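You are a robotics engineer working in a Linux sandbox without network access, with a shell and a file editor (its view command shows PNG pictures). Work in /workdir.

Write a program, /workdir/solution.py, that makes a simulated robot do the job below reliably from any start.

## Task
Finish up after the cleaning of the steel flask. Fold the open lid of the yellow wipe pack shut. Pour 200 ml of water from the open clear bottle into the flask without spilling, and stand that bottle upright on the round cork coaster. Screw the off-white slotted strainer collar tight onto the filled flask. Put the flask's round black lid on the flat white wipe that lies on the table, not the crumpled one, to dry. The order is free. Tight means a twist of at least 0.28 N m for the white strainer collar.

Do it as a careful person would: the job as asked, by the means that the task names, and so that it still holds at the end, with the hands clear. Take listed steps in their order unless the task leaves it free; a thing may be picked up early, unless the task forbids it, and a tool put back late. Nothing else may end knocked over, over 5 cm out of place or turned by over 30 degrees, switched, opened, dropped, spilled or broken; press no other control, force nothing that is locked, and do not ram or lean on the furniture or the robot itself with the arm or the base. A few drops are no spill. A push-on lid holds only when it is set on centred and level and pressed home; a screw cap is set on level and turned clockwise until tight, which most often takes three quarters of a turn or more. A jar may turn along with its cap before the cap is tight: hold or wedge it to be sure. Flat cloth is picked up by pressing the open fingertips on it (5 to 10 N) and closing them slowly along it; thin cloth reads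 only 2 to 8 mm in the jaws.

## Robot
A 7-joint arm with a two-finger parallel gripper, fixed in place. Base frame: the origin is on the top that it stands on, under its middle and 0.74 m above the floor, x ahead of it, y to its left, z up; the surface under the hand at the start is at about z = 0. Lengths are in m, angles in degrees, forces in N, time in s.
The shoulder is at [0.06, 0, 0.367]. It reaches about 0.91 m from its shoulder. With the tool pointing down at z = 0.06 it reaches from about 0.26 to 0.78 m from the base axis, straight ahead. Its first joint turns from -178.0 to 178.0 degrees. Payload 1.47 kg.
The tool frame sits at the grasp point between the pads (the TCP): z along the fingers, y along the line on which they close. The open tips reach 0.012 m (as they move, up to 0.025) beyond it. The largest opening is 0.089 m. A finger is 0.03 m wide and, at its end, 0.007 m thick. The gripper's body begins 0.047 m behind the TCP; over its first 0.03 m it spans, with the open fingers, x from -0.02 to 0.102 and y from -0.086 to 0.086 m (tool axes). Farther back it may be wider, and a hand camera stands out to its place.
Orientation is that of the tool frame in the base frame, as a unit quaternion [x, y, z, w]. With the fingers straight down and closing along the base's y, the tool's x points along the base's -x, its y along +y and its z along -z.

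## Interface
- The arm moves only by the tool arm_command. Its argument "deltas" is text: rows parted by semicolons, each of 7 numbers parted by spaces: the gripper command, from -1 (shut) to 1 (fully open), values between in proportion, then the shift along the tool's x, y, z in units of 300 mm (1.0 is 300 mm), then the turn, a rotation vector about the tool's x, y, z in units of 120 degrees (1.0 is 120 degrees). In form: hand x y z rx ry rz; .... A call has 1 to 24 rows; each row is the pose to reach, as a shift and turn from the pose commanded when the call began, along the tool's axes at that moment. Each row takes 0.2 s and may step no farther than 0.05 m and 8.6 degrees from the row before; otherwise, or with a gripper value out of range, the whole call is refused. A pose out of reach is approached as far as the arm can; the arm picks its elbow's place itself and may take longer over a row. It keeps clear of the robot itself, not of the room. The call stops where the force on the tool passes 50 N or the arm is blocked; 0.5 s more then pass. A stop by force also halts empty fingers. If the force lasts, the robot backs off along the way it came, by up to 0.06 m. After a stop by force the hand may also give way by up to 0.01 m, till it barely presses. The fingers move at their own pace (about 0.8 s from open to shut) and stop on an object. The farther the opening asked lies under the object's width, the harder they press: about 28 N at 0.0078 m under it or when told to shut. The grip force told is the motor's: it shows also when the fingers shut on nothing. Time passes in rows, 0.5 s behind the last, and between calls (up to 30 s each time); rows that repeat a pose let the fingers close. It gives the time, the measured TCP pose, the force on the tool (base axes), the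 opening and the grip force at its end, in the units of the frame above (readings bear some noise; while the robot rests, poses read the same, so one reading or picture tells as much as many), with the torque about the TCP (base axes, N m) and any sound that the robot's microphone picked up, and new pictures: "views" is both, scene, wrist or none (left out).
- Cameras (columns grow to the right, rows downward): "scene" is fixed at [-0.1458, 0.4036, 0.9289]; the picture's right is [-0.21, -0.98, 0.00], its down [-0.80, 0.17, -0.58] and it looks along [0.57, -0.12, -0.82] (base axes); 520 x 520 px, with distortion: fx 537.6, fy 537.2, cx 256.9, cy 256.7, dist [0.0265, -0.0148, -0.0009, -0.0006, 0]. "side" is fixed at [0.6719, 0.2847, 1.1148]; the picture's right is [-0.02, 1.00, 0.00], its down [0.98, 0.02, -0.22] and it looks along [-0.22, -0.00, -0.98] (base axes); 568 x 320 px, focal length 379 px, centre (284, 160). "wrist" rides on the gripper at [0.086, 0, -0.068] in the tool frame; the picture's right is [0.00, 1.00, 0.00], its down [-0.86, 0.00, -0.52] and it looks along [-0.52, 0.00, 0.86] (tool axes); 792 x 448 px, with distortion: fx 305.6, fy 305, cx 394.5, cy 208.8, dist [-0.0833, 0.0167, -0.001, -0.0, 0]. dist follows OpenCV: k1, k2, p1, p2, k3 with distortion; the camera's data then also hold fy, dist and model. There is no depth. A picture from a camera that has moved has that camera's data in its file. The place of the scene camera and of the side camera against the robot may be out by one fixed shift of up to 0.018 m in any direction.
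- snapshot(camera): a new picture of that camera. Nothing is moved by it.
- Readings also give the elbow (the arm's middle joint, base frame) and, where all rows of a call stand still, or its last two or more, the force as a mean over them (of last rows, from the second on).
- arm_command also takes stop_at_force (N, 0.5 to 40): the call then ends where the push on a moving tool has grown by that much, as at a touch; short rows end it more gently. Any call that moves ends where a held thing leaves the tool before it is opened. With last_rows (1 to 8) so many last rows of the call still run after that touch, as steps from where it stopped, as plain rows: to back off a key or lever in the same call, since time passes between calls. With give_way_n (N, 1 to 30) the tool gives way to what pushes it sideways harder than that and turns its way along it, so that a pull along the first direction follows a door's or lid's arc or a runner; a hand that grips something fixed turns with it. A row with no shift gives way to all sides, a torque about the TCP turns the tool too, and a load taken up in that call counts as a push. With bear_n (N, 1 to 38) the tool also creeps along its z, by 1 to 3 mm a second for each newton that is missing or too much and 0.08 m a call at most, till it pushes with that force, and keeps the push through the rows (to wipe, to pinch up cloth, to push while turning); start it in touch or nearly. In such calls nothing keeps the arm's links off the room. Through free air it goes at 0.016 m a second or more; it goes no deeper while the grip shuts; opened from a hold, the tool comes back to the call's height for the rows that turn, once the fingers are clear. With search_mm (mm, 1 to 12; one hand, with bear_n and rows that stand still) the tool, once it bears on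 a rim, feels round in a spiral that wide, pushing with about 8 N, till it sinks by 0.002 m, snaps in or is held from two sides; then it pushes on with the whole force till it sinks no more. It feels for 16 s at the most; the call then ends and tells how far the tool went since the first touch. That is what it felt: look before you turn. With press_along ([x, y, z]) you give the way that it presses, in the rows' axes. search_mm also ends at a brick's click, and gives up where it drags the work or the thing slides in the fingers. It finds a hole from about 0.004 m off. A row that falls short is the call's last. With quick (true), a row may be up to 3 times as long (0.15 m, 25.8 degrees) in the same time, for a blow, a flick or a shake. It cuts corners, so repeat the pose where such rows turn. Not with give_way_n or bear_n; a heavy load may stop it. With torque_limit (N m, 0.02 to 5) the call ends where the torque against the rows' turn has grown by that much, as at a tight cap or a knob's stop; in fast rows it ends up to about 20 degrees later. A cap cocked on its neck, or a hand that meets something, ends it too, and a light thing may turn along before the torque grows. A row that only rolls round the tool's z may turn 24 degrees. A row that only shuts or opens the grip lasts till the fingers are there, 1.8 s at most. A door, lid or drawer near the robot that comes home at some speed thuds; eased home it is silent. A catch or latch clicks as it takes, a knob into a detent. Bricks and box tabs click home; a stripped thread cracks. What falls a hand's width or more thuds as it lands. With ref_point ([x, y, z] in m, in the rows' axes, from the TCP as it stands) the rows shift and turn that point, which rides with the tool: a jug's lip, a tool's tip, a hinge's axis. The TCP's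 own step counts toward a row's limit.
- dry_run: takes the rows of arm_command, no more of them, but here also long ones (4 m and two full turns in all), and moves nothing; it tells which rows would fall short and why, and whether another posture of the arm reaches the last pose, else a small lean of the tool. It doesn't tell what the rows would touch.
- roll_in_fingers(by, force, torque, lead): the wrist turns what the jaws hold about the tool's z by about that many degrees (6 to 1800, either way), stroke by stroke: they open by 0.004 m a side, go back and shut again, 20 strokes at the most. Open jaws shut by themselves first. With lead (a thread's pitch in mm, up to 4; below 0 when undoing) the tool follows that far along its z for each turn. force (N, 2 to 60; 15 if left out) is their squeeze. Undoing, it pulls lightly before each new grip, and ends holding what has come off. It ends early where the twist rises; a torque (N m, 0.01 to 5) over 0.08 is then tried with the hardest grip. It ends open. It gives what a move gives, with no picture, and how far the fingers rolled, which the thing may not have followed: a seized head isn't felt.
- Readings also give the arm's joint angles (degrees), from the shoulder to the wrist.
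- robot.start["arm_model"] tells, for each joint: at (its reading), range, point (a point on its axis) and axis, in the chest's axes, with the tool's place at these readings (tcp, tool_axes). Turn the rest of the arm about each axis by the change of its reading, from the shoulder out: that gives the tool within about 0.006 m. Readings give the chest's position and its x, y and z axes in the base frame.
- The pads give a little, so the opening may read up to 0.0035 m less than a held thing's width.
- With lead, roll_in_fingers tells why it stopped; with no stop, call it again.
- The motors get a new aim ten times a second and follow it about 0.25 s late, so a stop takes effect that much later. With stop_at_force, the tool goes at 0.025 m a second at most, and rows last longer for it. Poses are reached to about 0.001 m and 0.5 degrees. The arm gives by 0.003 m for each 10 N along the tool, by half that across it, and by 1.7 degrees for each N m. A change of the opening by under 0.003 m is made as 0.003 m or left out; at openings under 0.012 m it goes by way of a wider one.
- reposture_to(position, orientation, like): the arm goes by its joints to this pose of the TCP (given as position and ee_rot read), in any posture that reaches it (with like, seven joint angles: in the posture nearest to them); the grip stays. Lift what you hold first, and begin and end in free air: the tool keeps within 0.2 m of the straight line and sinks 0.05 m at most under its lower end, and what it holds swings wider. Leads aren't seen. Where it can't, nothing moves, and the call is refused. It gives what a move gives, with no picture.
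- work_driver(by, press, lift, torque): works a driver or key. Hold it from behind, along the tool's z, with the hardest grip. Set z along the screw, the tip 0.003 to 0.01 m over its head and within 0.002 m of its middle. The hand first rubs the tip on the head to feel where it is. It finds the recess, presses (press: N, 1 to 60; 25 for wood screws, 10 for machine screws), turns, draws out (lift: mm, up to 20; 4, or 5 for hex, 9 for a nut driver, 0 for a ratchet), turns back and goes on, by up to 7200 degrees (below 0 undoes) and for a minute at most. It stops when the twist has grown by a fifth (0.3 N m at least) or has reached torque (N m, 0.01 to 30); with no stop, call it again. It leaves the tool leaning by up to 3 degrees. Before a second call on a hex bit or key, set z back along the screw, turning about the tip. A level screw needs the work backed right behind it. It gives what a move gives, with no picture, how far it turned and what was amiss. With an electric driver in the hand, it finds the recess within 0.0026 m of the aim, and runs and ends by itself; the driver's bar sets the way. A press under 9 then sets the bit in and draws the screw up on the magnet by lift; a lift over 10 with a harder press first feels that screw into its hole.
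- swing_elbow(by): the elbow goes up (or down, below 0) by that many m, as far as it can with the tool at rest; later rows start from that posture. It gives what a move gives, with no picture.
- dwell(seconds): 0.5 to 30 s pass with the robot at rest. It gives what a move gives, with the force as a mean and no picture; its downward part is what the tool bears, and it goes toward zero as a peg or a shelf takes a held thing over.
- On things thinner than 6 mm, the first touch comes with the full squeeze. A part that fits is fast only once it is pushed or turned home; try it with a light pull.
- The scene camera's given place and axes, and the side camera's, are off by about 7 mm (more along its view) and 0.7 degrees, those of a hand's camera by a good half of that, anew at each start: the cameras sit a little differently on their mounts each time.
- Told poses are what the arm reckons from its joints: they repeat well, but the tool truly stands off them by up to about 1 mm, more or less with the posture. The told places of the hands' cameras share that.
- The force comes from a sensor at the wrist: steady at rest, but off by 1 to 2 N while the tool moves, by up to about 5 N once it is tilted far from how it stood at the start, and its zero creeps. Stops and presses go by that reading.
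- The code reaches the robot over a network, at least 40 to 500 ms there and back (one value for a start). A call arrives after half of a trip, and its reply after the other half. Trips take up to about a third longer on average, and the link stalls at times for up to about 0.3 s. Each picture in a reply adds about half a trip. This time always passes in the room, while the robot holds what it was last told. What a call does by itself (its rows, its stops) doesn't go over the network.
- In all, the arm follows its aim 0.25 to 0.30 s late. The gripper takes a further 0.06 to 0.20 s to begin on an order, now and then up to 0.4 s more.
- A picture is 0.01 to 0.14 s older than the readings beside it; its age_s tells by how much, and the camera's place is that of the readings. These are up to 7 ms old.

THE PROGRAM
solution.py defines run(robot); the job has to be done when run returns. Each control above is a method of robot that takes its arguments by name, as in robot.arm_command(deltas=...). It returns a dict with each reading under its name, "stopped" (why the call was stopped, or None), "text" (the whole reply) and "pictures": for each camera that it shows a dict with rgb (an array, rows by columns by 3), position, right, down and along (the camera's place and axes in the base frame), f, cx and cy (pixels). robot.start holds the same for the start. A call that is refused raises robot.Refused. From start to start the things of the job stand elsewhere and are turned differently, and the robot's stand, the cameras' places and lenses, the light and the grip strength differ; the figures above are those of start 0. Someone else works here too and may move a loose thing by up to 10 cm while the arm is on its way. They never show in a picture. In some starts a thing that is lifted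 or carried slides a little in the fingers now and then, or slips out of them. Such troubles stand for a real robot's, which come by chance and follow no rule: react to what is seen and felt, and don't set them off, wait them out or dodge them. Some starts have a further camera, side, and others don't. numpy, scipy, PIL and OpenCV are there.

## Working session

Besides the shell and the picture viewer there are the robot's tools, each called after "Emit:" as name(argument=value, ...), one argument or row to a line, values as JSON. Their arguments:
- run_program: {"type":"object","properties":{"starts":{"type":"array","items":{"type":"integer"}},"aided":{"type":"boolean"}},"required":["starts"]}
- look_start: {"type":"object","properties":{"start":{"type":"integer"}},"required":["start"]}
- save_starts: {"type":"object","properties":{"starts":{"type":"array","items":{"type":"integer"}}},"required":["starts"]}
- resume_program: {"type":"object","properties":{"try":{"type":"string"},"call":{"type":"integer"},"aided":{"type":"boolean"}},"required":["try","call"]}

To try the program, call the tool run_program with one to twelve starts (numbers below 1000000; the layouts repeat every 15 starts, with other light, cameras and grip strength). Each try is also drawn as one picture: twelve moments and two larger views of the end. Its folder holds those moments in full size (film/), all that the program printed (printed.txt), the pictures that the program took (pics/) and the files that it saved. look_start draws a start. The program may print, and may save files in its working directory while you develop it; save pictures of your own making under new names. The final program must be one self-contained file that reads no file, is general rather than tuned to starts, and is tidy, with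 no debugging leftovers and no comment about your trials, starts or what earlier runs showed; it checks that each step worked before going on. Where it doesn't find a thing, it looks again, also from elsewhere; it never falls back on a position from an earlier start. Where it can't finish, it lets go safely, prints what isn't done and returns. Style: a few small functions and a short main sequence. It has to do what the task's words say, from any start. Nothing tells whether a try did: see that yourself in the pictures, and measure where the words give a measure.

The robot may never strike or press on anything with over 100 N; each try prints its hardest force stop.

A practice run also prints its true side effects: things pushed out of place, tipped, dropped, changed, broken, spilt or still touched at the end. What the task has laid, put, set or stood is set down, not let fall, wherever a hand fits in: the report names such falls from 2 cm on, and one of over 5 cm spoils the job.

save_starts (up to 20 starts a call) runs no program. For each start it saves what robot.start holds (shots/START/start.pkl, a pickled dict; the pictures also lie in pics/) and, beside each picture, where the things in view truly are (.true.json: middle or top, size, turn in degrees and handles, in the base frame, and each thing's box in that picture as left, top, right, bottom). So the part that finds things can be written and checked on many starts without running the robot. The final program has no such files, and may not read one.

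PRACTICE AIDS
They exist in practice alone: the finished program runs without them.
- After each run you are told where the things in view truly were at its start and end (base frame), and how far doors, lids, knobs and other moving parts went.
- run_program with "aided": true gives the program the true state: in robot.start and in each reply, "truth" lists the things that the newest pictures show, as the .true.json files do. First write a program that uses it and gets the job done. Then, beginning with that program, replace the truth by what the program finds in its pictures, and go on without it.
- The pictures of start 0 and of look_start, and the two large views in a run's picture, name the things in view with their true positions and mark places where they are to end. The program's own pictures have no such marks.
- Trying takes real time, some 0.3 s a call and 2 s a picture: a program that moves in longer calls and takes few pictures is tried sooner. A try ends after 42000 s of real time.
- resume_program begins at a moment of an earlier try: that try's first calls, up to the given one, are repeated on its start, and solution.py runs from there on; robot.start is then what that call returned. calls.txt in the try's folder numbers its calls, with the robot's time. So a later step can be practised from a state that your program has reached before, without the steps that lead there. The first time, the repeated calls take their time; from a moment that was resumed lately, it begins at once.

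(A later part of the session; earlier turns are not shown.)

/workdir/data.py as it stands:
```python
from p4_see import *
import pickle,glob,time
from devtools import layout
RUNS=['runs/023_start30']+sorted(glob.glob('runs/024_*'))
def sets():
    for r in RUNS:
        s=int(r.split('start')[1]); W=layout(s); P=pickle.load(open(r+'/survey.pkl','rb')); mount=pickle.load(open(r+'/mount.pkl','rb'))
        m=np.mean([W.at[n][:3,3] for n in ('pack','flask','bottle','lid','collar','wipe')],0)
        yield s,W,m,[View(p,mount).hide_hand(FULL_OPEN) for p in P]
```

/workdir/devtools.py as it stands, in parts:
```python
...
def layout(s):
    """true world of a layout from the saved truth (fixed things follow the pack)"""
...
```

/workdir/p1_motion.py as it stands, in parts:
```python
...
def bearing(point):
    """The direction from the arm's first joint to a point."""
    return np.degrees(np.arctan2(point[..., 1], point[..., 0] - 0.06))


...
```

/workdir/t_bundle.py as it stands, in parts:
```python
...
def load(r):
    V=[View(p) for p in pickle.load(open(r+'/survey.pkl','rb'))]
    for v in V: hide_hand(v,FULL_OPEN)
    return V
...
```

```bash
cd /workdir && cat p4_see.py p5_find.py t_r.py
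```

```text
from p3_arm import *
from itertools import combinations
from scipy import ndimage
from scipy.optimize import least_squares
from scipy.signal import fftconvolve
# ---------------------------------------------------------------- pictures

EYE = shift(0.086, 0, -0.068) @ spin(Y, -31.14) @ spin(Z, 90.0)
# Straight pieces of an open finger's outline, in the tool frame.
FINGER_EDGES = np.array([[(0.015, 0.0526, -0.011), (0.015, 0.0526, -0.026)], [(0.015, 0.0482, 0.0098), (0.015, 0.0518, 0.0098)],
                         [(-0.007, 0.0444, 0.0104), (0.009, 0.0444, 0.0104)], [(-0.0148, 0.0444, -0.021), (-0.0148, 0.0444, 0.003)]])


class View:
    """One picture, with its lens, its camera's pose (x right, y down, z along) and where the sight is clear."""

    def __init__(self, picture, mount=np.eye(4)):
        self.rgb = picture["rgb"]
        self.told = shift(*picture["position"])
        self.told[:3, :3] = Rotation.from_matrix(np.transpose([picture[axis] for axis in ("right", "down", "along")])).as_matrix()
        self.pose = self.told @ mount
        self.focal = np.array([picture["f"], picture.get("fy", picture["f"])])
        self.middle = np.array([picture["cx"], picture["cy"]])
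        self.dist = np.array(picture.get("dist", np.zeros(5)), float)
        self.clear = np.ones(self.rgb.shape[:2], np.float32)

    def pixels(self, points, camera=None):
        local = apply(np.linalg.inv(self.pose if camera is None else camera), points)
        x, y = np.moveaxis(np.clip(local[..., :2] / np.maximum(local[..., 2:], 1e-3), -2, 2), -1, 0)
        k1, k2, p1, p2, k3 = self.dist
        r = x * x + y * y
        bend = 1 + r * (k1 + r * (k2 + r * k3))
        return self.middle + self.focal * np.stack([x * bend + 2 * p1 * x * y + p2 * (r + 2 * x * x),
                                                    y * bend + 2 * p2 * x * y + p1 * (r + 2 * y * y)], -1)

    def rays(self, pixels):
        """Unit directions through pixels, in the camera's frame."""
        flat = cv2.undistortPointsIter((pixels[:, None] - self.middle) / self.focal, np.eye(3), self.dist, None, None,
                                       (cv2.TERM_CRITERIA_COUNT, 20, 0))[:, 0]
        rays = np.hstack([flat, np.ones((len(flat), 1))])
        return rays / np.linalg.norm(rays, axis=1, keepdims=True)

    def sample(self, points):
        """The colours at a grid of points, and where they are in sight."""
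        pixels = self.pixels(points).astype(np.float32)
        colours = cv2.remap(self.rgb, pixels, None, cv2.INTER_CUBIC, borderMode=cv2.BORDER_REPLICATE)
        return colours, cv2.remap(self.clear, pixels, None, cv2.INTER_NEAREST)

    def hide(self, points):
        cv2.fillConvexPoly(self.clear, cv2.convexHull(self.pixels(points).astype(np.int32)), 0)
        return self

    def hide_hand(self, width):
        cuts = [(0.01, finger_tip(width) + 0.004), (0.022, -0.03), (0.055, -0.052)]
        for side in (-1, 1):
            for pair in (cuts[:2], cuts[1:]):
                corners = [(x, side * (width / 2 + y), z) for out, z in pair for x in (-0.019, 0.019) for y in (-0.004, out)]
                self.hide(apply(self.told @ np.linalg.inv(EYE), np.array(corners)))
        self.clear[-45:] = 0
        return self


def is_table(colours):
    red, green, blue = np.moveaxis(colours.astype(float) + 4, -1, 0)
    return (red > 1.55 * green) & (red > 1.6 * blue)


def is_yellow(colours):
    red, green, blue = np.moveaxis(colours.astype(float) + 4, -1, 0)
    return (1.85 * green > red + blue + 10) & (red > 0.95 * green)


def largest(mask):
    labels, _ = ndimage.label(mask)
    return mask & (labels == np.bincount(labels[mask], minlength=1).argmax())


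def grid(frame, half, cell):
    """A square of points in the x-y plane of a frame."""
    steps = np.arange(-round(half / cell), round(half / cell) + 1) * cell
    x, y = np.meshgrid(steps, steps, indexing="ij")
    return apply(frame, np.stack([x, y, 0 * x], -1))


# ---------------------------------------------------------------- how the hand's camera truly sits

def matches(views):
    """Spots seen in two views, as rows of both views' numbers and both rays."""
    spots = []
    for view in views:
        keys, looks = cv2.SIFT_create(1500, contrastThreshold=0.012, enable_precise_upscale=True).detectAndCompute(
            cv2.cvtColor(view.rgb, cv2.COLOR_RGB2GRAY), view.clear.astype(np.uint8))
        spots.append((view.rays(np.array([key.pt for key in keys])), looks))
    return np.array([(i, j, *spots[i][0][best.queryIdx], *spots[j][0][best.trainIdx])
                     for i, j in combinations(range(len(views)), 2)
                     for best, second in cv2.BFMatcher().knnMatch(spots[i][1], spots[j][1], k=2)
                     if best.distance < 0.75 * second.distance])


def ray_misses(views, pairs, mount):
    """By what angle the two rays of each pair miss each other."""
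    first, second = (np.array([view.told for view in views]) @ mount)[pairs[:, :2].T.astype(int)]
    a, b = np.einsum("nij,nj->ni", first[:, :3, :3], pairs[:, 2:5]), np.einsum("nij,nj->ni", second[:, :3, :3], pairs[:, 5:])
    base = second[:, :3, 3] - first[:, :3, 3]
    lever = np.hypot(np.linalg.norm(np.cross(base, a), axis=1), np.linalg.norm(np.cross(base, b), axis=1))
    return (base * np.cross(a, b)).sum(1) / (lever + 0.01)


def finger_outline(views):
    """Points on the fingers' edges, the edges' normals in the picture, and the pixels at which they are seen."""
    ends = np.concatenate([FINGER_EDGES, FINGER_EDGES[:, ::-1] * (1, -1, 1)])
    points = np.linspace(ends[:, 0], ends[:, 1], 8, axis=1).reshape(-1, 3)
    along = np.diff(views[0].pixels(ends, EYE), axis=1)[:, 0]
    normals = np.repeat(along[:, ::-1] * (1, -1) / np.linalg.norm(along, axis=1, keepdims=True), 8, 0)
    grey = cv2.GaussianBlur(np.mean([np.sqrt(view.rgb.max(2), dtype=np.float32) for view in views], 0), (0, 0), 0.8)

    def contrast(pixels):
        outer, inner = (cv2.remap(grey, np.float32(pixels + side * normals), None, cv2.INTER_CUBIC) for side in (1, -1))
        return np.maximum(outer - inner, 0)

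    rough = views[0].pixels(points + np.mgrid[-12:12:0.8, -12:12:0.8, -14:14].reshape(3, -1, 1).T.swapaxes(0, 1) / 1000, EYE)
    fine = rough[np.sqrt(contrast(rough)).sum(1).argmax()] + np.linspace(-3, 3, 61)[:, None, None] * normals
    return points, normals, fine[contrast(fine).argmax(0), np.arange(len(points))]


def camera_mount(views):
    """The camera's true pose relative to the told one, from the fingers' outline and spots seen in several views."""
    pairs, (points, normals, pixels) = matches(views), finger_outline(views)
    pairs = pairs[np.abs(ray_misses(views, pairs, np.eye(4))) < 0.025]
    mount_of = lambda x: shift(*x[:3] * 0.004) @ spin(x[3:], 0.4)

    def errors(x):
        off_edge = ((views[0].pixels(points, EYE @ mount_of(x)) - pixels) * normals).sum(1)
        return np.concatenate([off_edge / 0.3, ray_misses(views, pairs, mount_of(x)) / 0.002, x])

    return mount_of(least_squares(errors, least_squares(errors, np.zeros(6), loss="soft_l1").x, loss="cauchy").x)


def table_height(views, middle, highest):
    """The height of the plane in which the views agree best on the table's grain and on flat things' outlines."""
    def agreement(height, cell):
        points, grains, weights = grid(shift(*middle[:2], height), 0.3, cell), [], []
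        for view in views:
            colours, seen = view.sample(points)
            table = cv2.GaussianBlur(np.float32(is_table(colours)), (0, 0), 1.2)
            grey = np.log(colours[..., 0] + np.float32(10))
            grains.append(np.tanh(30 * (cv2.GaussianBlur(grey, (0, 0), 0.8) - cv2.GaussianBlur(grey, (0, 0), 3))) * seen * table)
        return (np.sum(grains, 0) ** 2).sum() / np.sum(np.square(grains)) - 1

    heights = np.arange(highest - 0.45, highest + 0.03, 0.008)
    for cell, span in ((0.005, 0.01), (0.0025, 0.003), (0.0015, 0.0)):
        best = heights[np.argmax([agreement(height, cell) for height in heights])]
        heights = best + np.linspace(-span, span, 11)
    return best - 0.0015
from p4_see import *
# ---------------------------------------------------------------- finding things

# The circles that each round thing shows, as {height: radii}, in the order in which the things are sought.
CIRCLES = {
    "flask": {0.213: (0.0212, 0.0242), 0.19: (0.0325,)},
    "capped bottle": {0.167: (0.017,)},
    "bottle": {0.179: (0.0158, 0.018), 0.13: (0.0345,)},
    "cup": {0.052: (0.0375, 0.0398)},
    "coaster": {0.005: (0.0502,)},
    "collar": {0.037: (0.0295,), 0.02: (0.0322,)},
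    "lid": {0.024: (0.0355,)},
}
COLOURS = {
    "capped bottle": lambda red, green, blue: blue > red,
    "coaster": lambda red, green, blue: (green > 0.55 * red) & (blue < 0.8 * green),
    "collar": lambda red, green, blue: (green > 0.68 * red) & (red > 75),
    "lid": lambda red, green, blue: (green > 0.68 * red) & (red < 150),
}
SURE = 0.36


def overlay(views, frame, half, cell):
    """The views laid over each other in a plane: summed edge directions, summed colours, and how many see each cell."""
    points, edges, colours, count = grid(frame, half, cell), 0, 0, 0
    for view in views:
        colour, seen = view.sample(points)
        blur = np.clip(0.7 * np.linalg.norm(view.pose[:3, 3] - frame[:3, 3]) / view.focal[0] / cell, 0.7, 2.0)
        smooth = cv2.GaussianBlur(np.sqrt(colour, dtype=np.float32), (0, 0), blur)
        slope = np.gradient(smooth, axis=0) + 1j * np.gradient(smooth, axis=1)
        strength = np.linalg.norm(slope, axis=-1) + 1e-6
        edges = edges + (slope ** 2).sum(-1) / (strength * (strength + 0.25 / blur)) * seen
        colours, count = colours + colour * seen[..., None], count + seen
    return edges, colours, count


def outline_score(layer, cell, radii, core=(0.0, 0.0), turn=0.0):
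    """For each cell, how well edges follow outlines at these distances round a point, or a turned rectangle, there."""
    edges, _, count = layer
    reach, turning = int((max(radii) + np.hypot(*core)) / cell) + 3, np.exp(1j * np.radians(turn))
    offset = (np.arange(-reach, reach + 1)[:, None] + 1j * np.arange(-reach, reach + 1)) * cell / turning
    beyond = offset - np.clip(offset.real, -core[0], core[0]) - 1j * np.clip(offset.imag, -core[1], core[1])
    weight = sum(np.exp(-((np.abs(beyond) - radius) / cell) ** 2 / 0.7) for radius in radii)
    weight /= weight.sum()
    agreed = fftconvolve(edges, weight * np.exp(-2j * np.angle(beyond * turning)), "same").real
    return agreed / (fftconvolve(count, weight, "same") + 0.15)


def peak(score, frame, cell):
    """The frame moved to a map's highest point, finer than a cell, and the score there."""
    best = np.array(np.unravel_index(score[1:-1, 1:-1].argmax(), np.array(score.shape) - 2)) + 1
    (_, up, _), (left, top, right), (_, down, _) = score[best[0] - 1:best[0] + 2, best[1] - 1:best[1] + 2]
    fine = np.array([down - up, right - left]) / (2 * (2 * top - np.array([down + up, right + left])) + 1e-9)
    return frame @ shift(*(best + np.clip(fine, -1, 1) - np.array(score.shape) // 2) * cell), top


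def find_round(views, name, foot, reach, cell, allowed=lambda points: True):
    """The likeliest pose of a round thing within reach of foot, and its score."""
    half, scores = reach + 0.055, []
    for height, radii in CIRCLES[name].items():
        layer = overlay(views, foot @ shift(z=height), half, cell)
        if not scores:
            colours, count = (cv2.GaussianBlur(part, (0, 0), 0.4 * radii[0] / cell) for part in layer[1:])
        scores.append(outline_score(layer, cell, radii))
    points = grid(foot, half, cell)
    fits = (np.linalg.norm(points - foot[:3, 3], axis=-1) < reach) & allowed(points)
    if name in COLOURS and len(views) > 2:
        fits &= COLOURS[name](*np.moveaxis(colours, -1, 0) / (count + 1e-6))
    return peak(np.mean(scores, 0) * fits, foot, cell)


def find_pack(views, near, reach, turns):
    """The pose of the wipe pack, from its outline and the outline of the plate on top, and its score."""
    cell, half = 0.0015, reach + 0.13
    body, plate = (overlay(views, near @ shift(z=height), half, cell) for height in (0.02, HINGE_HEIGHT))
    within = np.linalg.norm(grid(np.eye(4), half, cell), axis=-1) < reach
    found = []
    for turn in turns:
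        score = (outline_score(body, cell, [0.008], (0.0525, 0.0985), turn) + outline_score(plate, cell, [0.012], (0.017, 0.0375), turn)
                 + outline_score(plate, cell, [0.008], (0.008, 0.0175), turn)) / 3
        pose, score = peak(score * within, near, cell)
        found.append((pose @ spin(Z, turn), score))
    return max(found, key=lambda each: each[1])


def flap_pose(pack, angle):
    """A frame on the flap's hinge, with x along the flap when that is open by angle."""
    return pack @ shift(-HINGE_BACK, 0, HINGE_HEIGHT) @ spin(Y, -angle)


def find_flap(views, pack):
    """The pack's pose with x the way in which its flap shuts, and how far the flap is open."""
    def score(pose, angle):
        layer = overlay(views, flap_pose(pose, angle) @ shift(0.028), 0.055, 0.001)
        return outline_score(layer, 0.001, [0.012], (0.016, 0.0355))[53:58, 53:58].max()

    return max(((pose, angle) for pose in (pack, pack @ spin(Z, 180.0)) for angle in (0, *range(30, 155, 5))),
               key=lambda each: score(*each))


def table_cells(world, height):
    x, y = np.mgrid[:MAP_SIZE[0], :MAP_SIZE[1]] * CELL + MAP_ORIGIN[:, None, None] + CELL / 2
    return np.stack([x, y, 0 * x + world.top + height], -1)


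def share_seen(views, points, test):
    """At each point, the share of the views that see it in which its colour passes a test."""
    samples = [view.sample(points) for view in views]
    return sum(test(colours) * seen for colours, seen in samples) / np.maximum(1, sum(seen for _, seen in samples))


def hull(mask):
    corners = cv2.convexHull(np.argwhere(mask)[:, ::-1].astype(np.int32))
    return cv2.fillConvexPoly(np.zeros(mask.shape, np.uint8), corners, 1) > 0


def find_wipe(world, views):
    """The middle of the widest plain white patch on the table."""
    def is_plain_white(colours):
        grey = colours.min(-1).astype(np.float32)
        even = ndimage.minimum_filter(grey, 3) > 0.88 * ndimage.maximum_filter(grey, 3)
        return (grey > 120) & (grey > 0.75 * colours.max(-1)) & even

    cells = table_cells(world, 0.001)
    white = share_seen(views, cells, is_plain_white) > 0.55
    if "lid" in world.at:
        white |= np.linalg.norm(cells - world.at["lid"][:3, 3], axis=-1) < 0.05
    depth = ndimage.distance_transform_edt(white) * CELL * (world.table & (np.hypot(cells[..., 0], cells[..., 1]) > 0.22))
    return shift(*cells[largest(depth > 0.85 * depth.max())].mean(0)), depth.max()
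from data import *
from p5_find import *
for s,T,m,V in sets():
  for V in (V[:6],V[6:]):
    t=time.time(); line=[]; W=World(); W.top=T.top
    cells=table_cells(W,0); bare=share_seen(V,cells,is_table); W.table=hull(largest(ndimage.binary_opening(bare>.6,iterations=3)))
    fr=shift(*m[:2]*.9,W.top)
    y=cv2.GaussianBlur(share_seen(V,table_cells(W,.03),is_yellow)*W.table,(0,0),14); near=shift(*cells[np.unravel_index(y.argmax(),y.shape)])
    e0=np.linalg.norm(near[:2,3]-T.at['pack'][:2,3])
    p,sc=find_pack(V,near,.09,np.arange(0,180,3.)); p,sc=find_pack(V,p,.006,np.arange(-2,2.1,.5)); p,ang=find_flap(V,p)
    mv,tn=gap(np.eye(4),np.linalg.inv(T.at['pack'])@p); line.append(f"pack y{y.max():.2f} {e0:.3f} {sc:.2f} {(mv[:2]*1e3).round(1)} {tn[2]:.1f} {ang}")
    for n in CIRCLES:
        def allowed(p):
            ok=W.lookup(W.table,p)
            for o,q in W.at.items(): ok=ok&(np.linalg.norm(p[...,:2]-q[:2,3],axis=-1)>.05)
            return ok
        p,sc=find_round(V,n,fr,.65,.002,allowed); 
        p2,sc2=find_round(V,n,fr,.65,.002,lambda q: allowed(q)&(np.linalg.norm(q-p[:3,3],axis=-1)>.03))
        p,sc3=find_round(V,n,p,.005,.0007); W.at[n]=p
        line.append(f"{n[:4]} {sc:.2f}/{sc2:.2f} {((p-T.at[n])[:2,3]*1e3).round().astype(int)}")
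        if n in SHAPES and n!='lid':
            for v in V: v.hide(apply(p,skin(n)))
    W.at.pop('lid'); p,d=find_wipe(W,V); line.append(f"wipe {d:.3f} {((p-T.at['wipe'])[:2,3]*1e3).round()}")
    print(s,'|'.join(line),round(time.time()-t))
```

```bash
cd /workdir && cat devtools.py data.py truth.py old_see.py liq.py; ls old; cat solution.py
```

```text
from p3_arm import *
import json, pickle
NAMES={'steel flask':'flask','water bottle':'bottle','frosted bottle':'capped bottle','white strainer collar':'collar','black flask lid':'lid','steel cup':'cup','coaster':'coaster','folded wipe':'wipe'}
def layout(s):
    """true world of a layout from the saved truth (fixed things follow the pack)"""
    from truth import truth
    T=truth(s%15); w=World(); w.top=T['steel flask']['foot_top_z'][0]
    L=T['wipe pack lid']; ax=np.array(L['axis']); u=np.array([-ax[1],ax[0]]); u/=np.linalg.norm(u)
    yaw=np.degrees(np.arctan2(u[1],u[0])); c=np.array(L['pivot'][:2])+0.028*u
    w.at['pack']=shift(c[0],c[1],w.top)@spin(Z,yaw)
    p0=shift(0.582+0.028*.9207,0.485-0.028*.3903,0)@spin(Z,-22.97)
    w.rel=w.at['pack']@np.linalg.inv(p0)
    for n,p in (('collar',(0.467,0.269)),('cup',(0.363,0.394)),('capped bottle',(0.428,0.123))):
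        w.at[n]=shift(*(w.rel@(*p,0,1))[:3])
    for k,n in NAMES.items():
        if k in T: w.at[n]=shift(*T[k]['centre'][:2],w.top)
    return w
def brief(r,tag=''):
    print(tag,'t',r['t'],'p',r['position'],'F',r.get('mean force',r['contact_force']),'T',r['wrist_torque'],'w',r['width'],'ff',r['finger_force'],{k:v for k,v in r.items() if k not in ('t','position','mean force','contact_force','wrist_torque','width','finger_force','joint angles','elbow','text','truth','pictures','ee_rot','chest position','chest axes','stops so far',"joints allow a turn about the tool's z of") and v is not None},flush=True)
def tr(r,*names):
    for t in r.get('truth',[]):
        if any(n in t['name'] for n in names): print('   ',{k:v for k,v in t.items() if k not in('box','size')})
def get(r,name):
    for t in r.get('truth',[]):
        if t['name']==name: return t
    return {}
def yaw(pose): return np.degrees(np.arctan2(pose[1,1],pose[0,1]))
def resume(robot,s):
    import os
    here=os.getcwd(); os.chdir('/workdir'); W=layout(s); os.chdir(here)
    if 'arm_model' not in robot.start: robot.start['arm_model']=pickle.load(open(f'/workdir/shots/{s%15}/start.pkl','rb'))['arm_model']
    return Arm(robot),W
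from p4_see import *
import pickle,glob,time
from devtools import layout
RUNS=['runs/023_start30']+sorted(glob.glob('runs/024_*'))
def sets():
    for r in RUNS:
        s=int(r.split('start')[1]); W=layout(s); P=pickle.load(open(r+'/survey.pkl','rb')); mount=pickle.load(open(r+'/mount.pkl','rb'))
        m=np.mean([W.at[n][:3,3] for n in ('pack','flask','bottle','lid','collar','wipe')],0)
        yield s,W,m,[View(p,mount).hide_hand(FULL_OPEN) for p in P]
import json,glob,sys
def truth(s):
    T={}
    for f in glob.glob(f'shots/{s}/pics/*.true.json'):
        for t in json.load(open(f))['things']: T[t['name']]=t
    return T
if __name__=='__main__':
  for s in range(20):
    T=truth(s)
    print(s, ' | '.join(f"{n[:9]} {t['centre'][0]:.3f},{t['centre'][1]:.3f},{t['centre'][2]:.3f}"+(f" now{t['now']:.0f}" if 'now' in t else '') for n,t in sorted(T.items())))
  for s in range(0,20,4):
    print(s,[(n,t.get('size'),t.get('foot_top_z')) for n,t in sorted(truth(s).items())])
def best_circle(view, frame, cell, sizes, match, radius):
    found = [peak(match(size / cell)) for size in sizes]
    best = int(np.argmax([score for _, score in found]))
    seen_at = apply(frame, np.append(found[best][0] * cell, 0)[None])[0]
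    return view.pose[:3, 3] + (seen_at - view.pose[:3, 3]) * radius / sizes[best], found[best][1]
def bottle_mouth(view, bottle):
    cell, frame = 0.0002, bottle @ shift(z=0.179)
    colours, seen = view.sample(grid(frame, 0.04, cell))
    colours, seen[:150] = cv2.medianBlur(colours, 11), 0
    return best_circle(view, frame, cell, np.arange(0.015, 0.024, 0.0001),
                       lambda size: ring_match(colours, seen, [size], 1.2)[0][130:-130, 130:-130], 0.018)
def water_middle(view, bottle, mouth):
    cell, frame = 0.0004, bottle @ shift(z=0.08)
    points = grid(frame, 0.08, cell)
    colours = np.log(view.sample(points)[0] + 8.0)
    cyan = cv2.GaussianBlur(colours[..., 1] - colours[..., 0], (0, 0), 1)
    eye, axis, window = view.pose[:3, 3], bottle[:3, 2], True
    for centre in (mouth, mouth - 0.022 * axis):
        through = eye + (points - eye) * ((centre - eye) @ axis / ((points - eye) @ axis))[..., None]
        window = window & (np.linalg.norm(through - centre, axis=-1) < 0.0142)
    ridge = np.clip((cv2.GaussianBlur(cyan, (0, 0), 3) - cyan) * -1, -0.03, 0.03) * window
    distance = np.hypot(*np.mgrid[-140:141, -140:141])
    match = lambda size: fftconvolve(ridge, np.exp(-(distance - size) ** 2) / size, "same")[140:-140, 140:-140]
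    return best_circle(view, frame, cell, np.arange(0.019, 0.052, 0.0001), match, 0.032)
import numpy as np
PZ=[0.002,0.13,0.145,0.157,0.179]; PR=[0.0325,0.0325,0.028,0.016,0.016]
def vol_below(tilt,head=0,PZ=PZ,PR=PR):
    z=np.linspace(PZ[0],PZ[-1],400); r=np.interp(z,PZ,PR); t=np.radians(tilt)
    # water where x >= lip - (H-z)/tan(t) - head/sin t
    d=np.clip((PR[-1]-(PZ[-1]-z)/np.tan(t)-head/np.sin(t))/r,-1,1)
    return (r*r*(np.arccos(d)-d*np.sqrt(1-d*d))).sum()*(z[1]-z[0])*1e6
if __name__=='__main__':
    for t in range(50,102,4): print(t,round(vol_below(t)),round(vol_below(t,.002)))
p5_pour.py
p6_survey.py
import sys,os; sys.path.insert(0,'/workdir')
from devtools import *
from p6_survey import *
def which(robot):
    import re
    return int(re.search(r'start(\d+)',os.getcwd()).group(1)) if 'start' in os.getcwd() else None
def run(robot):
    a=Arm(robot); W=World(); W.top=a.pose[2,3]-.42
    def clip(m): return m*np.clip(np.hypot(*m[:2]),.52,.62)/np.hypot(*m[:2])
    m=clip(first_hint(View(robot.start['pictures']['scene']),W.top))
    P=look_round(a,W,m); W.top=0.27 if W.top>.2 else 0
    m=clip(m@spin(Z,15 if W.top==0 else -9)[:3,:3])
    P+=look_round(a,W,m)
    pickle.dump(P,open('survey.pkl','wb'))
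```

View /workdir/start0/pics/000_scene.png

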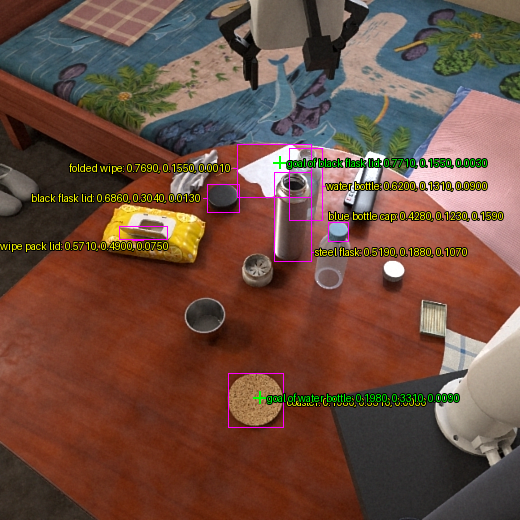

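```bash
cd /workdir && cat > t_lay.py <<'E'
from devtools import *
for s in range(15):
    W=layout(s); print(s,W.top,' '.join(f"{n[:4]} r{np.hypot(W.at[n][0,3]-.06,W.at[n][1,3]):.2f} b{bearing(W.at[n][:3,3]):.0f}" for n in ('flask','bottle','collar','coaster','lid','wipe','pack','capped bottle')))
E
python3 t_lay.py; cat old/p6_survey.py; (time python3 t_plan.py 1 4 14) 2>&1
```

```text
0 0.0 flas r0.50 b22 bott r0.58 b13 coll r0.49 b33 coas r0.36 b67 lid r0.70 b26 wipe r0.73 b12 pack r0.72 b41 capp r0.39 b18
1 0.27 flas r0.53 b33 bott r0.43 b46 coll r0.64 b31 coas r0.76 b38 lid r0.44 b24 wipe r0.32 b37 pack r0.60 b8 capp r0.66 b44
2 0.27 flas r0.56 b-15 bott r0.48 b-9 coll r0.64 b-18 coas r0.88 b-3 lid r0.45 b-28 wipe r0.31 b-16 pack r0.61 b-41 capp r0.65 b-5
3 0.0 flas r0.59 b24 bott r0.58 b13 coll r0.49 b33 coas r0.49 b71 lid r0.71 b27 wipe r0.73 b12 pack r0.72 b41 capp r0.39 b18
4 0.0 flas r0.48 b22 bott r0.47 b10 coll r0.44 b32 coas r0.41 b86 lid r0.58 b24 wipe r0.68 b10 pack r0.68 b41 capp r0.34 b15
5 0.0 flas r0.58 b26 bott r0.53 b15 coll r0.49 b33 coas r0.29 b93 lid r0.70 b26 wipe r0.73 b12 pack r0.72 b41 capp r0.39 b18
6 0.27 flas r0.54 b33 bott r0.57 b49 coll r0.64 b31 coas r0.83 b35 lid r0.47 b23 wipe r0.32 b37 pack r0.60 b8 capp r0.66 b44
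7 0.27 flas r0.59 b-5 bott r0.52 b1 coll r0.69 b-11 coas r0.85 b-5 lid r0.47 b-17 wipe r0.37 b-2 pack r0.63 b-32 capp r0.71 b2
8 0.27 flas r0.73 b34 bott r0.49 b40 coll r0.64 b31 coas r0.86 b30 lid r0.47 b19 wipe r0.32 b37 pack r0.60 b8 capp r0.66 b44
9 0.27 flas r0.54 b-29 bott r0.43 b-28 coll r0.63 b-32 coas r0.86 b-16 lid r0.48 b-45 wipe r0.32 b-44 pack r0.67 b-54 capp r0.60 b-19
10 0.27 flas r0.56 b37 bott r0.47 b43 coll r0.64 b31 coas r0.80 b34 lid r0.45 b20 wipe r0.32 b37 pack r0.60 b8 capp r0.66 b44
11 0.0 flas r0.52 b18 bott r0.44 b-2 coll r0.45 b26 coas r0.35 b76 lid r0.65 b21 wipe r0.71 b7 pack r0.68 b36 capp r0.37 b8
12 0.0 flas r0.47 b22 bott r0.58 b13 coll r0.49 b33 coas r0.40 b68 lid r0.70 b26 wipe r0.73 b12 pack r0.72 b41 capp r0.39 b18
13 0.0 flas r0.54 b22 bott r0.43 b19 coll r0.44 b32 coas r0.30 b95 lid r0.65 b25 wipe r0.68 b10 pack r0.68 b41 capp r0.34 b15
14 0.0 flas r0.56 b17 bott r0.63 b7 coll r0.50 b28 coas r0.38 b75 lid r0.71 b20 wipe r0.75 b9 pack r0.73 b37 capp r0.41 b12
from p4_see import *
from p5_pour import *
# ---------------------------------------------------------------- looking round

EYE = shift(0.086, 0, -0.068) @ spin(Y, -31.14) @ spin(Z, 90.0)
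# Where the camera goes from the middle of the things (ahead, aside), its roll, and how far ahead it is aimed.
LOOKOUTS = ((-0.15, 0.06, -90, -0.22), (-0.06, 0.2, -65, -0.03), (-0.18, 0.0, 0, 0.0),
            (0.05, 0.0, 0, 0.0), (-0.06, -0.2, 65, -0.03), (-0.15, -0.06, 90, -0.22))


def looking(eyes, target, outward):
    """Tool poses that put the camera at eyes, aimed at target, with outward at the top of the picture."""
    along = target - eyes
    along /= np.linalg.norm(along, axis=1, keepdims=True)
    right = np.cross(along, outward)
    right /= np.linalg.norm(right, axis=1, keepdims=True)
    pose = shift(*eyes.T)
    pose[:, :3, :3] = np.stack([right, np.cross(along, right), along], -1)
    return pose @ np.linalg.inv(EYE)


def look_round(arm, world, middle):
    """Pictures of the things from six places."""
    frame, pictures = shift(*middle[:2], world.top) @ spin(Z, bearing(middle)), []
    for ahead, aside, roll, aimed in LOOKOUTS:
        nearer = np.linspace(-0.1, 0.25, 200)
        eyes = apply(frame, np.stack([ahead - nearer, aside + 0 * nearer, 0.5 + 0 * nearer], 1))
        goal = looking(eyes, (frame @ (aimed, 0, 0.08, 1))[:3], (frame @ spin(Z, roll))[:3, 0])
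        plans = Plans(arm.model, world, arm.model.postures(goal), nearer=nearer).go("look", goal, FULL_OPEN)
        plans["cost"] += 10 * np.abs(plans["nearer"]) + 0.2 * np.abs(plans["q"][:, [1, 2, 4]]).sum(1)
        arm.go(arm.jump(plans)["look"])
        arm.rest(0.5)
        pictures.append(arm.picture())
    return pictures
1: fold 260 c1.9 p83 1s | lid 281 c2.3 p88 4s | pour 181 c3.9 t-66 5s | coaster FAIL placing 83 | collar FAIL grasping 62 | 
4: fold 265 c0.9 p90 1s | lid 258 c5.9 p71 2s | pour 267 c5.6 t66 4s | coaster 224 c0.9 p87 3s | collar FAIL grasping 58 | 
14: fold 261 c1.5 p86 2s | lid FAIL leaving 66 | pour 286 c4.6 t65 4s | coaster 178 c1.3 p85 2s | collar 600 c1.2 3s | 

real	0m38.934s
user	0m37.551s
sys	0m1.383s
```

```bash
cd /workdir && ls runs runs/014* runs/016* | head -70; cat runs/014*/printed.txt | cut -c1-170 | head -90
```

```text
runs:
002_start0
003_start0
004_start18
005_start3
006_start3
007_start3
008_start3
009_start3
010_start3
011_start3
012_start3
013_start3
014_start3
015_start3
016_start3
017_start0
017_start1
017_start3
018_start1
018_start3
019_start1
019_start4
019_start6
020_start20
020_start21
020_start22
020_start23
021_start21
022_start30
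023_start30
024_start31
024_start32
024_start35
024_start38
024_start39
024_start43
024_start44

runs/014_start3:
calls.txt
film
film.png
pics
printed.txt
solution.py

runs/016_start3:
calls.txt
film
film.png
noise.pkl
printed.txt
solution.py
p j-140 z 0.2287 F [-1.3 -0.9 15.6] Tz 0.01 M [ 0.13 -0.23]   | [0.602, 0.243] -31.0 0 0.221 135.0
t j-112 z 0.2285 F [ 1.2  0.6 14.5] Tz 0.04 M [-0.37  0.47]   | [0.602, 0.243] -31.0 0 0.221 106.0
t j-29 z 0.2275 F [ 0.8 -0.5 15.5] Tz 0.08 M [-0.03  0.3 ]   | [0.603, 0.243] -33.0 0 0.219 16.0
t j56 z 0.2264 F [ 1.2 -0.6 14.6] Tz 0.06 M [-0.24  0.55]   | [0.603, 0.243] -35.0 0 0.218 -74.0
t j139 z 0.2249 F [-2.7 -1.2 16.3] Tz 0.06 M [ 0.3  -0.36]   | [0.603, 0.244] -36.0 0 0.217 -164.0
e j139 z 0.2263 F [0.3 0.3 0.1] Tz 0.01 M [-0.1   0.13]   | [0.604, 0.243] -36.0 0 0.218 -164.0
p j-131 z 0.225 F [-1.2 -0.6 16. ] Tz -0.02 M [-0.05 -0.05]   | [0.603, 0.242] -36.0 0 0.217 -164.0
t j-103 z 0.2247 F [ 0.8  0.  15.2] Tz 0.01 M [-0.31  0.42]   | [0.604, 0.241] -38.0 0 0.217 166.0
t j-19 z 0.2233 F [ 1.4 -1.2 15.5] Tz 0.03 M [0.19 0.42]   | [0.604, 0.241] -40.0 0 0.216 76.0
t j64 z 0.2223 F [-1.4 -2.8 17.5] Tz 0.05 M [ 0.27 -0.08]   | [0.604, 0.241] -41.0 0 0.215 -14.0
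stop j91 z 0.2219 F [ 0.3 -1.6 15. ] Tz -0.01 M [0.26 0.11]  stopped in row 6: the torque g | [0.604, 0.242] -49.0 0 0.214 -43.0
t: 142.5
position: [0.6041, 0.2405, 0.2219]
ee_rot: [0.789, -0.614, 0.001, -0.002]
contact_force: [-0.6, 0.1, 0.3]
mean force: [0.12, -1.43, 14.7]
wrist_torque: [-0.06, 0.05, 0.0]
width: 0.0632
finger_force: 28.1
joint angles: [42.3, 31.7, -22.6, 93.9, 13.9, 57.0, 91.0]
elbow: [0.218, 0.1161, 0.5912
e j91 z 0.2258 F [ 0.2 -0.  -2.3] Tz -0.01 M [-0.01  0.09]   | [0.606, 0.243] -49.0 0 0.218 -43.0
open j7 z 0.2264 F [0.2 0.  0.2] Tz -0.01 M [-0.03  0.07]   | [0.606, 0.243] -50.0 0 0.214 -43.0
touch j7 z 0.1866 F [-0.2 -0.2  0.6] Tz 0.00 M [0.08 0.01]  stopped in row 4: the force on | [0.606, 0.243] -50.0 0 0.214 -43.0
P j7 z 0.1866 F [-2.4 -0.6 11.2] Tz -0.01 M [ 0.1  -0.38]   | [0.606, 0.243] -50.0 0 0.214 -43.0
P j7 z 0.1866 F [-4.  -1.6 21.3] Tz -0.02 M [ 0.2 -0.6]   | [0.606, 0.243] -50.0 0 0.214 -43.0
P j7 z 0.1866 F [-0.8 -0.6 30. ] Tz 0.00 M [-0.09  0.27]   | [0.606, 0.243] -50.0 0 0.214 -43.0
P j7 z 0.1863 F [-3.5 -1.2 40.9] Tz -0.01 M [-0.05 -0.18]   | [0.606, 0.243] -50.0 0 0.214 -43.0
P j7 z 0.1863 F [-3.  -1.9 42.2] Tz 0.01 M [ 0.06 -0.04]   | [0.606, 0.243] -50.0 0 0.214 -43.0
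P j7 z 0.1863 F [-3.  -1.9 42.2] Tz 0.00 M [ 0.05 -0.05]   | [0.606, 0.243] -50.0 0 0.214 -43.0
P j7 z 0.1863 F [-3.  -1.8 42.1] Tz 0.00 M [ 0.05 -0.06]   | [0.606, 0.243] -50.0 0 0.214 -43.0
T j8 z 0.1864 F [-0.6 -0.5 41.3] Tz 0.18 M [-0.27  0.5 ]   | [0.606, 0.243] -50.0 0 0.214 -45.0
T j10 z 0.1863 F [-4.8 -2.2 42.9] Tz 0.23 M [ 0.13 -0.46]   | [0.606, 0.243] -50.0 0 0.214 -47.0
T j12 z 0.1863 F [-0.5 -0.8 40. ] Tz 0.24 M [-0.19  0.44]   | [0.606, 0.243] -51.0 0 0.214 -49.0
T j14 z 0.1862 F [-3.7 -2.3 43.7] Tz 0.29 M [ 0.15 -0.18]   | [0.606, 0.243] -51.0 0 0.214 -50.0
T j16 z 0.1862 F [-3.4 -1.7 41.7] Tz 0.33 M [-0.01 -0.13]   | [0.606, 0.243] -51.0 0 0.214 -52.0
T j18 z 0.1862 F [-2.  -2.4 42.2] Tz 0.36 M [0.16 0.19]   | [0.606, 0.243] -51.0 0 0.214 -54.0
T j19 z 0.1862 F [-2.3 -1.1 42.2] Tz 0.36 M [-0.12  0.17]   | [0.606, 0.243] -51.0 0 0.214 -56.0
T j21 z 0.1863 F [-3.3 -1.4 41.4] Tz 0.40 M [-0.02 -0.09]   | [0.606, 0.242] -52.0 0 0.214 -58.0
T j23 z 0.1863 F [-1.5 -1.2 42.2] Tz 0.37 M [-0.09  0.27]   | [0.607, 0.242] -54.0 0 0.214 -60.0
T j25 z 0.186 F [-2.1 -2.  42.3] Tz 0.35 M [0.01 0.2 ]   | [0.607, 0.242] -56.0 0 0.214 -62.0
U j24 z 0.186 F [-3.  -1.1 42.8] Tz -0.29 M [-0.2  -0.04]   | [0.607, 0.242] -55.0 0 0.214 -62.0
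U j23 z 0.1861 F [-2.8 -1.2 41.7] Tz -0.41 M [-0.22  0.02]   | [0.607, 0.242] -54.0 0 0.214 -60.0
U j21 z 0.186 F [-3.6 -2.3 41.9] Tz -0.43 M [ 0.11 -0.21]   | [0.607, 0.242] -52.0 0 0.214 -58.0
U j19 z 0.1863 F [-1.3 -0.7 40.8] Tz -0.38 M [-0.2   0.29]   | [0.607, 0.243] -50.0 0 0.214 -56.0
U j17 z 0.1863 F [-2.7 -1.3 42.5] Tz -0.38 M [-0.14 -0.04]   | [0.608, 0.243] -48.0 0 0.214 -54.0
U j15 z 0.1863 F [-2.1 -2.  42.6] Tz -0.40 M [0.09 0.06]   | [0.608, 0.243] -46.0 0 0.214 -52.0
U j13 z 0.1863 F [-2.9 -0.8 42.3] Tz -0.39 M [-0.16 -0.11]   | [0.608, 0.244] -44.0 0 0.214 -50.0
U j11 z 0.1862 F [-1.7 -0.8 40.8] Tz -0.40 M [-0.09  0.14]   | [0.608, 0.244] -42.0 0 0.214 -48.0
U j10 z 0.1862 F [-2.5 -1.2 42.4] Tz -0.44 M [-0.01 -0.04]   | [0.608, 0.244] -40.0 0 0.214 -46.0
U j8 z 0.1863 F [-2.4 -0.9 42.2] Tz -0.41 M [-0.04 -0.03]   | [0.608, 0.245] -38.0 0 0.214 -44.0
U j6 z 0.1863 F [-2.6 -1.  42.1] Tz -0.41 M [-0.02 -0.07]   | [0.608, 0.245] -36.0 0 0.214 -42.0
U j4 z 0.1863 F [ 0.  -0.8 41.3] Tz -0.33 M [-0.02  0.54]   | [0.608, 0.245] -34.0 0 0.214 -40.0
U j3 z 0.1863 F [-5. -2. 43.] Tz -0.40 M [ 0.24 -0.68]   | [0.608, 0.246] -32.0 0 0.214 -39.0
U j0 z 0.1861 F [-0.3  0.6 41.2] Tz -0.21 M [-0.25  0.45]   | [0.608, 0.246] -30.0 0 0.214 -36.0
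U j-1 z 0.1862 F [-3.4 -0.1 42.2] Tz -0.40 M [-0.15 -0.24]   | [0.608, 0.246] -29.0 0 0.214 -35.0
U j-3 z 0.1862 F [-1.1  0.2 41.4] Tz -0.38 M [-0.21  0.26]   | [0.608, 0.246] -26.0 0 0.214 -32.0
```

```bash
cd /workdir && cat runs/016*/printed.txt | cut -c1-250 | head -50
```

```text
(no output)
```

```bash
cd /workdir && cat runs/014*/solution.py; cat runs/016*/solution.py; cat runs/019_start1/solution.py; python3 -c "
import pickle,numpy as np
d=pickle.load(open('runs/016_start3/noise.pkl','rb')); print(type(d),len(d)); 
for k in (d if isinstance(d,dict) else range(3)): print(k,str(d[k])[:600])"
```

```text
import sys,os; sys.path.insert(0,'/workdir')
from devtools import *
np.set_printoptions(suppress=True,precision=3)
def run(robot):
    a,W=resume(robot,3); a.opening=0
    foot=W.at['flask'][:3,3].copy()
    def show(tag):
        r=a.reply; f=get(r,'steel flask'); c=get(r,'white strainer collar')
        print(tag,'j%.0f'%np.degrees(a.q[6]),'z',r['position'][2],'F',(a.force-F0).round(1),'Tz %.2f'%(r['wrist_torque'][2]-T0[2]),'M',mom()[:2].round(2),r.get('heard') or '',(r['stopped'] or '')[:30],'|',f.get('centre',[0,0])[:2],f.get('yaw'),f.get('tilt'),c.get('centre',[0,0,0])[2],c.get('yaw'))
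    def mom(): return np.array(a.reply['wrist_torque'])-T0+np.cross(a.pose[:3,3]-foot,a.force-F0)
    def servo(load,turn=0,view=False,**kw):
        M=mom(); h=a.pose[2,3]-foot[2]; dz=np.clip(-(load-(a.force-F0)[2])*0.0007,-0.008,0.008)
        rad=spin(Z,bearing(foot))[:3,0]
        d=np.array([M[1]/h*0.0004,-M[0]/h*0.0004,dz])+0.25*dz*rad
        n=max(2,int(np.ceil(abs(turn)/8)))
        if view: kw['views']='wrist'
        a.send([shift(*d*min(1,k/n))@a.pose@spin(Z,turn*min(1,k/n)) for k in range(1,n+3)],**kw)
    def roll(by):
        n=int(abs(by)/20)+1
        a.send([a.pose@spin(Z,by*k/n) for k in range(1,n+1)])
    done=False
    for stroke in range(3):
        a.grip(0.078); roll(-150-np.degrees(a.q[6]))
        g=a.pose.copy(); g[:3,3]=foot+(0,0,0.228-0.003*stroke); a.go(g)
        F0=a.rest(1); T0=np.array(a.reply['wrist_torque']); a.grip(0)
        for k in range(3): servo(16)
        show('p')
        for k in range(10):
            servo(16,30,view=k%3==0,torque_limit=0.1)
            if k%3==0: show('t')
            if a.reply['stopped'] or abs(a.reply['wrist_torque'][2]-T0[2])>0.12: done=True; show('stop'); print(a.reply['text'][:300]); break
        for k in range(3): servo(0)
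        show('e')
        if done: break
    a.grip(0.08); roll(-np.degrees(a.q[6])); a.send([a.pose],views='wrist'); show('open')
    g=a.pose.copy(); g[:3,3]=foot+(0,0,0.235-0.047+0.008); a.go(g)
    F0=a.rest(1); T0=np.array(a.reply['wrist_torque'])
    a.move(shift(0,0,-0.02)@g,0.2,stop_at_force=3,views='wrist'); show('touch')
    for k in range(7): servo(42); show('P')
    for k in range(10): servo(42,2,view=True); show('T')
    for k in range(16): servo(42,-2,view=True); show('U')
import sys,os; sys.path.insert(0,'/workdir')
from devtools import *
from p5_pour import *
import pickle
def run(robot):
    a,W=resume(robot,3); a.opening=0; g=a.pose.copy(); L=[]
    def log(tag): L.append((tag,a.reply['t'],*a.force))
    for k in range(40): a.rest(2); log(0)
    for k in range(40): a.send([shift(z=.003*(-1)**k)@a.pose]); a.rest(1); log(1)
    for k in range(40): a.send([shift(z=.015)@a.pose,a.pose]); a.rest(1); log(2)
    for k in range(40): a.send([a.pose@spin(Y,5),a.pose]); a.rest(1); log(3)
    for k in range(40): a.rest(2); log(0)
    pickle.dump(L,open('noise.pkl','wb'))
import sys,os; sys.path.insert(0,'/workdir')
from devtools import *
from p5_pour import *
import liq
np.set_printoptions(suppress=True,precision=2)
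def which(robot):
    for s in range(15):
        if np.allclose(pickle.load(open(f'/workdir/shots/{s}/start.pkl','rb'))['position'],robot.start['position'],atol=.002): return s
def run(robot):
    s=which(robot); a,W=resume(robot,s); L=[]
    P=grasping(a,W,'bottle'); tilting(P); p=P.best()
    def snap(tag):
        a.send([a.pose],views='wrist'); L.append(dict(tag=tag,cam=a.reply['pictures']['wrist'],pose=a.pose,truth=a.reply['truth'],t=a.reply['t']))
    a.reposture(p['first_q']); a.go(p['over'],p['before']); snap('before'); a.go(p['grasp'],pace=.5)
    f0=a.rest(1); a.grip(0); snap('grasp'); a.go(shift(z=.02)@p['grasp'],pace=.5); w=(f0-a.rest(1))[2]; print(s,'weight %.2f'%w,'twist %.0f'%p['twist'],a.width,a.reply["finger_force"])
    a.go(p['lifted'])
    pose=lambda t: pouring_pose(W.at['flask'],p['way'],p['twist'],t)@np.linalg.inv(p['hold'])
    a.go(pose(0)); a.rest(2); snap('up 0'); L.append(dict(tag='plan',p=p))
    T=np.arange(50,100); V=[-liq.vol_below(t) for t in T]; t1=np.interp(-(w-.25)*102+200,V,T)
    a.go(pose(55),pose(70)); snap('flow 70')
    path=[pose(k) for k in np.arange(70,t1,.4)]
    for i in range(0,len(path),24): a.send(path[i:i+24])
    snap('flow a'); a.rest(3); snap('flow b'); a.rest(3); print(t1,get(a.reply,'water bottle').get('tilt'))
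    a.go(pose(80),pose(70)); snap('flow c'); a.go(pose(55),pose(0)); a.rest(2); snap(f'up {t1}')
    pickle.dump(L,open('log.pkl','wb'))
<class 'list'> 200
0 (0, 39.4, np.float64(-0.42), np.float64(-0.37), np.float64(-3.21))
1 (0, 42.0, np.float64(-0.43), np.float64(-0.35), np.float64(-3.23))
2 (0, 44.6, np.float64(-0.5), np.float64(-0.34), np.float64(-3.22))
```

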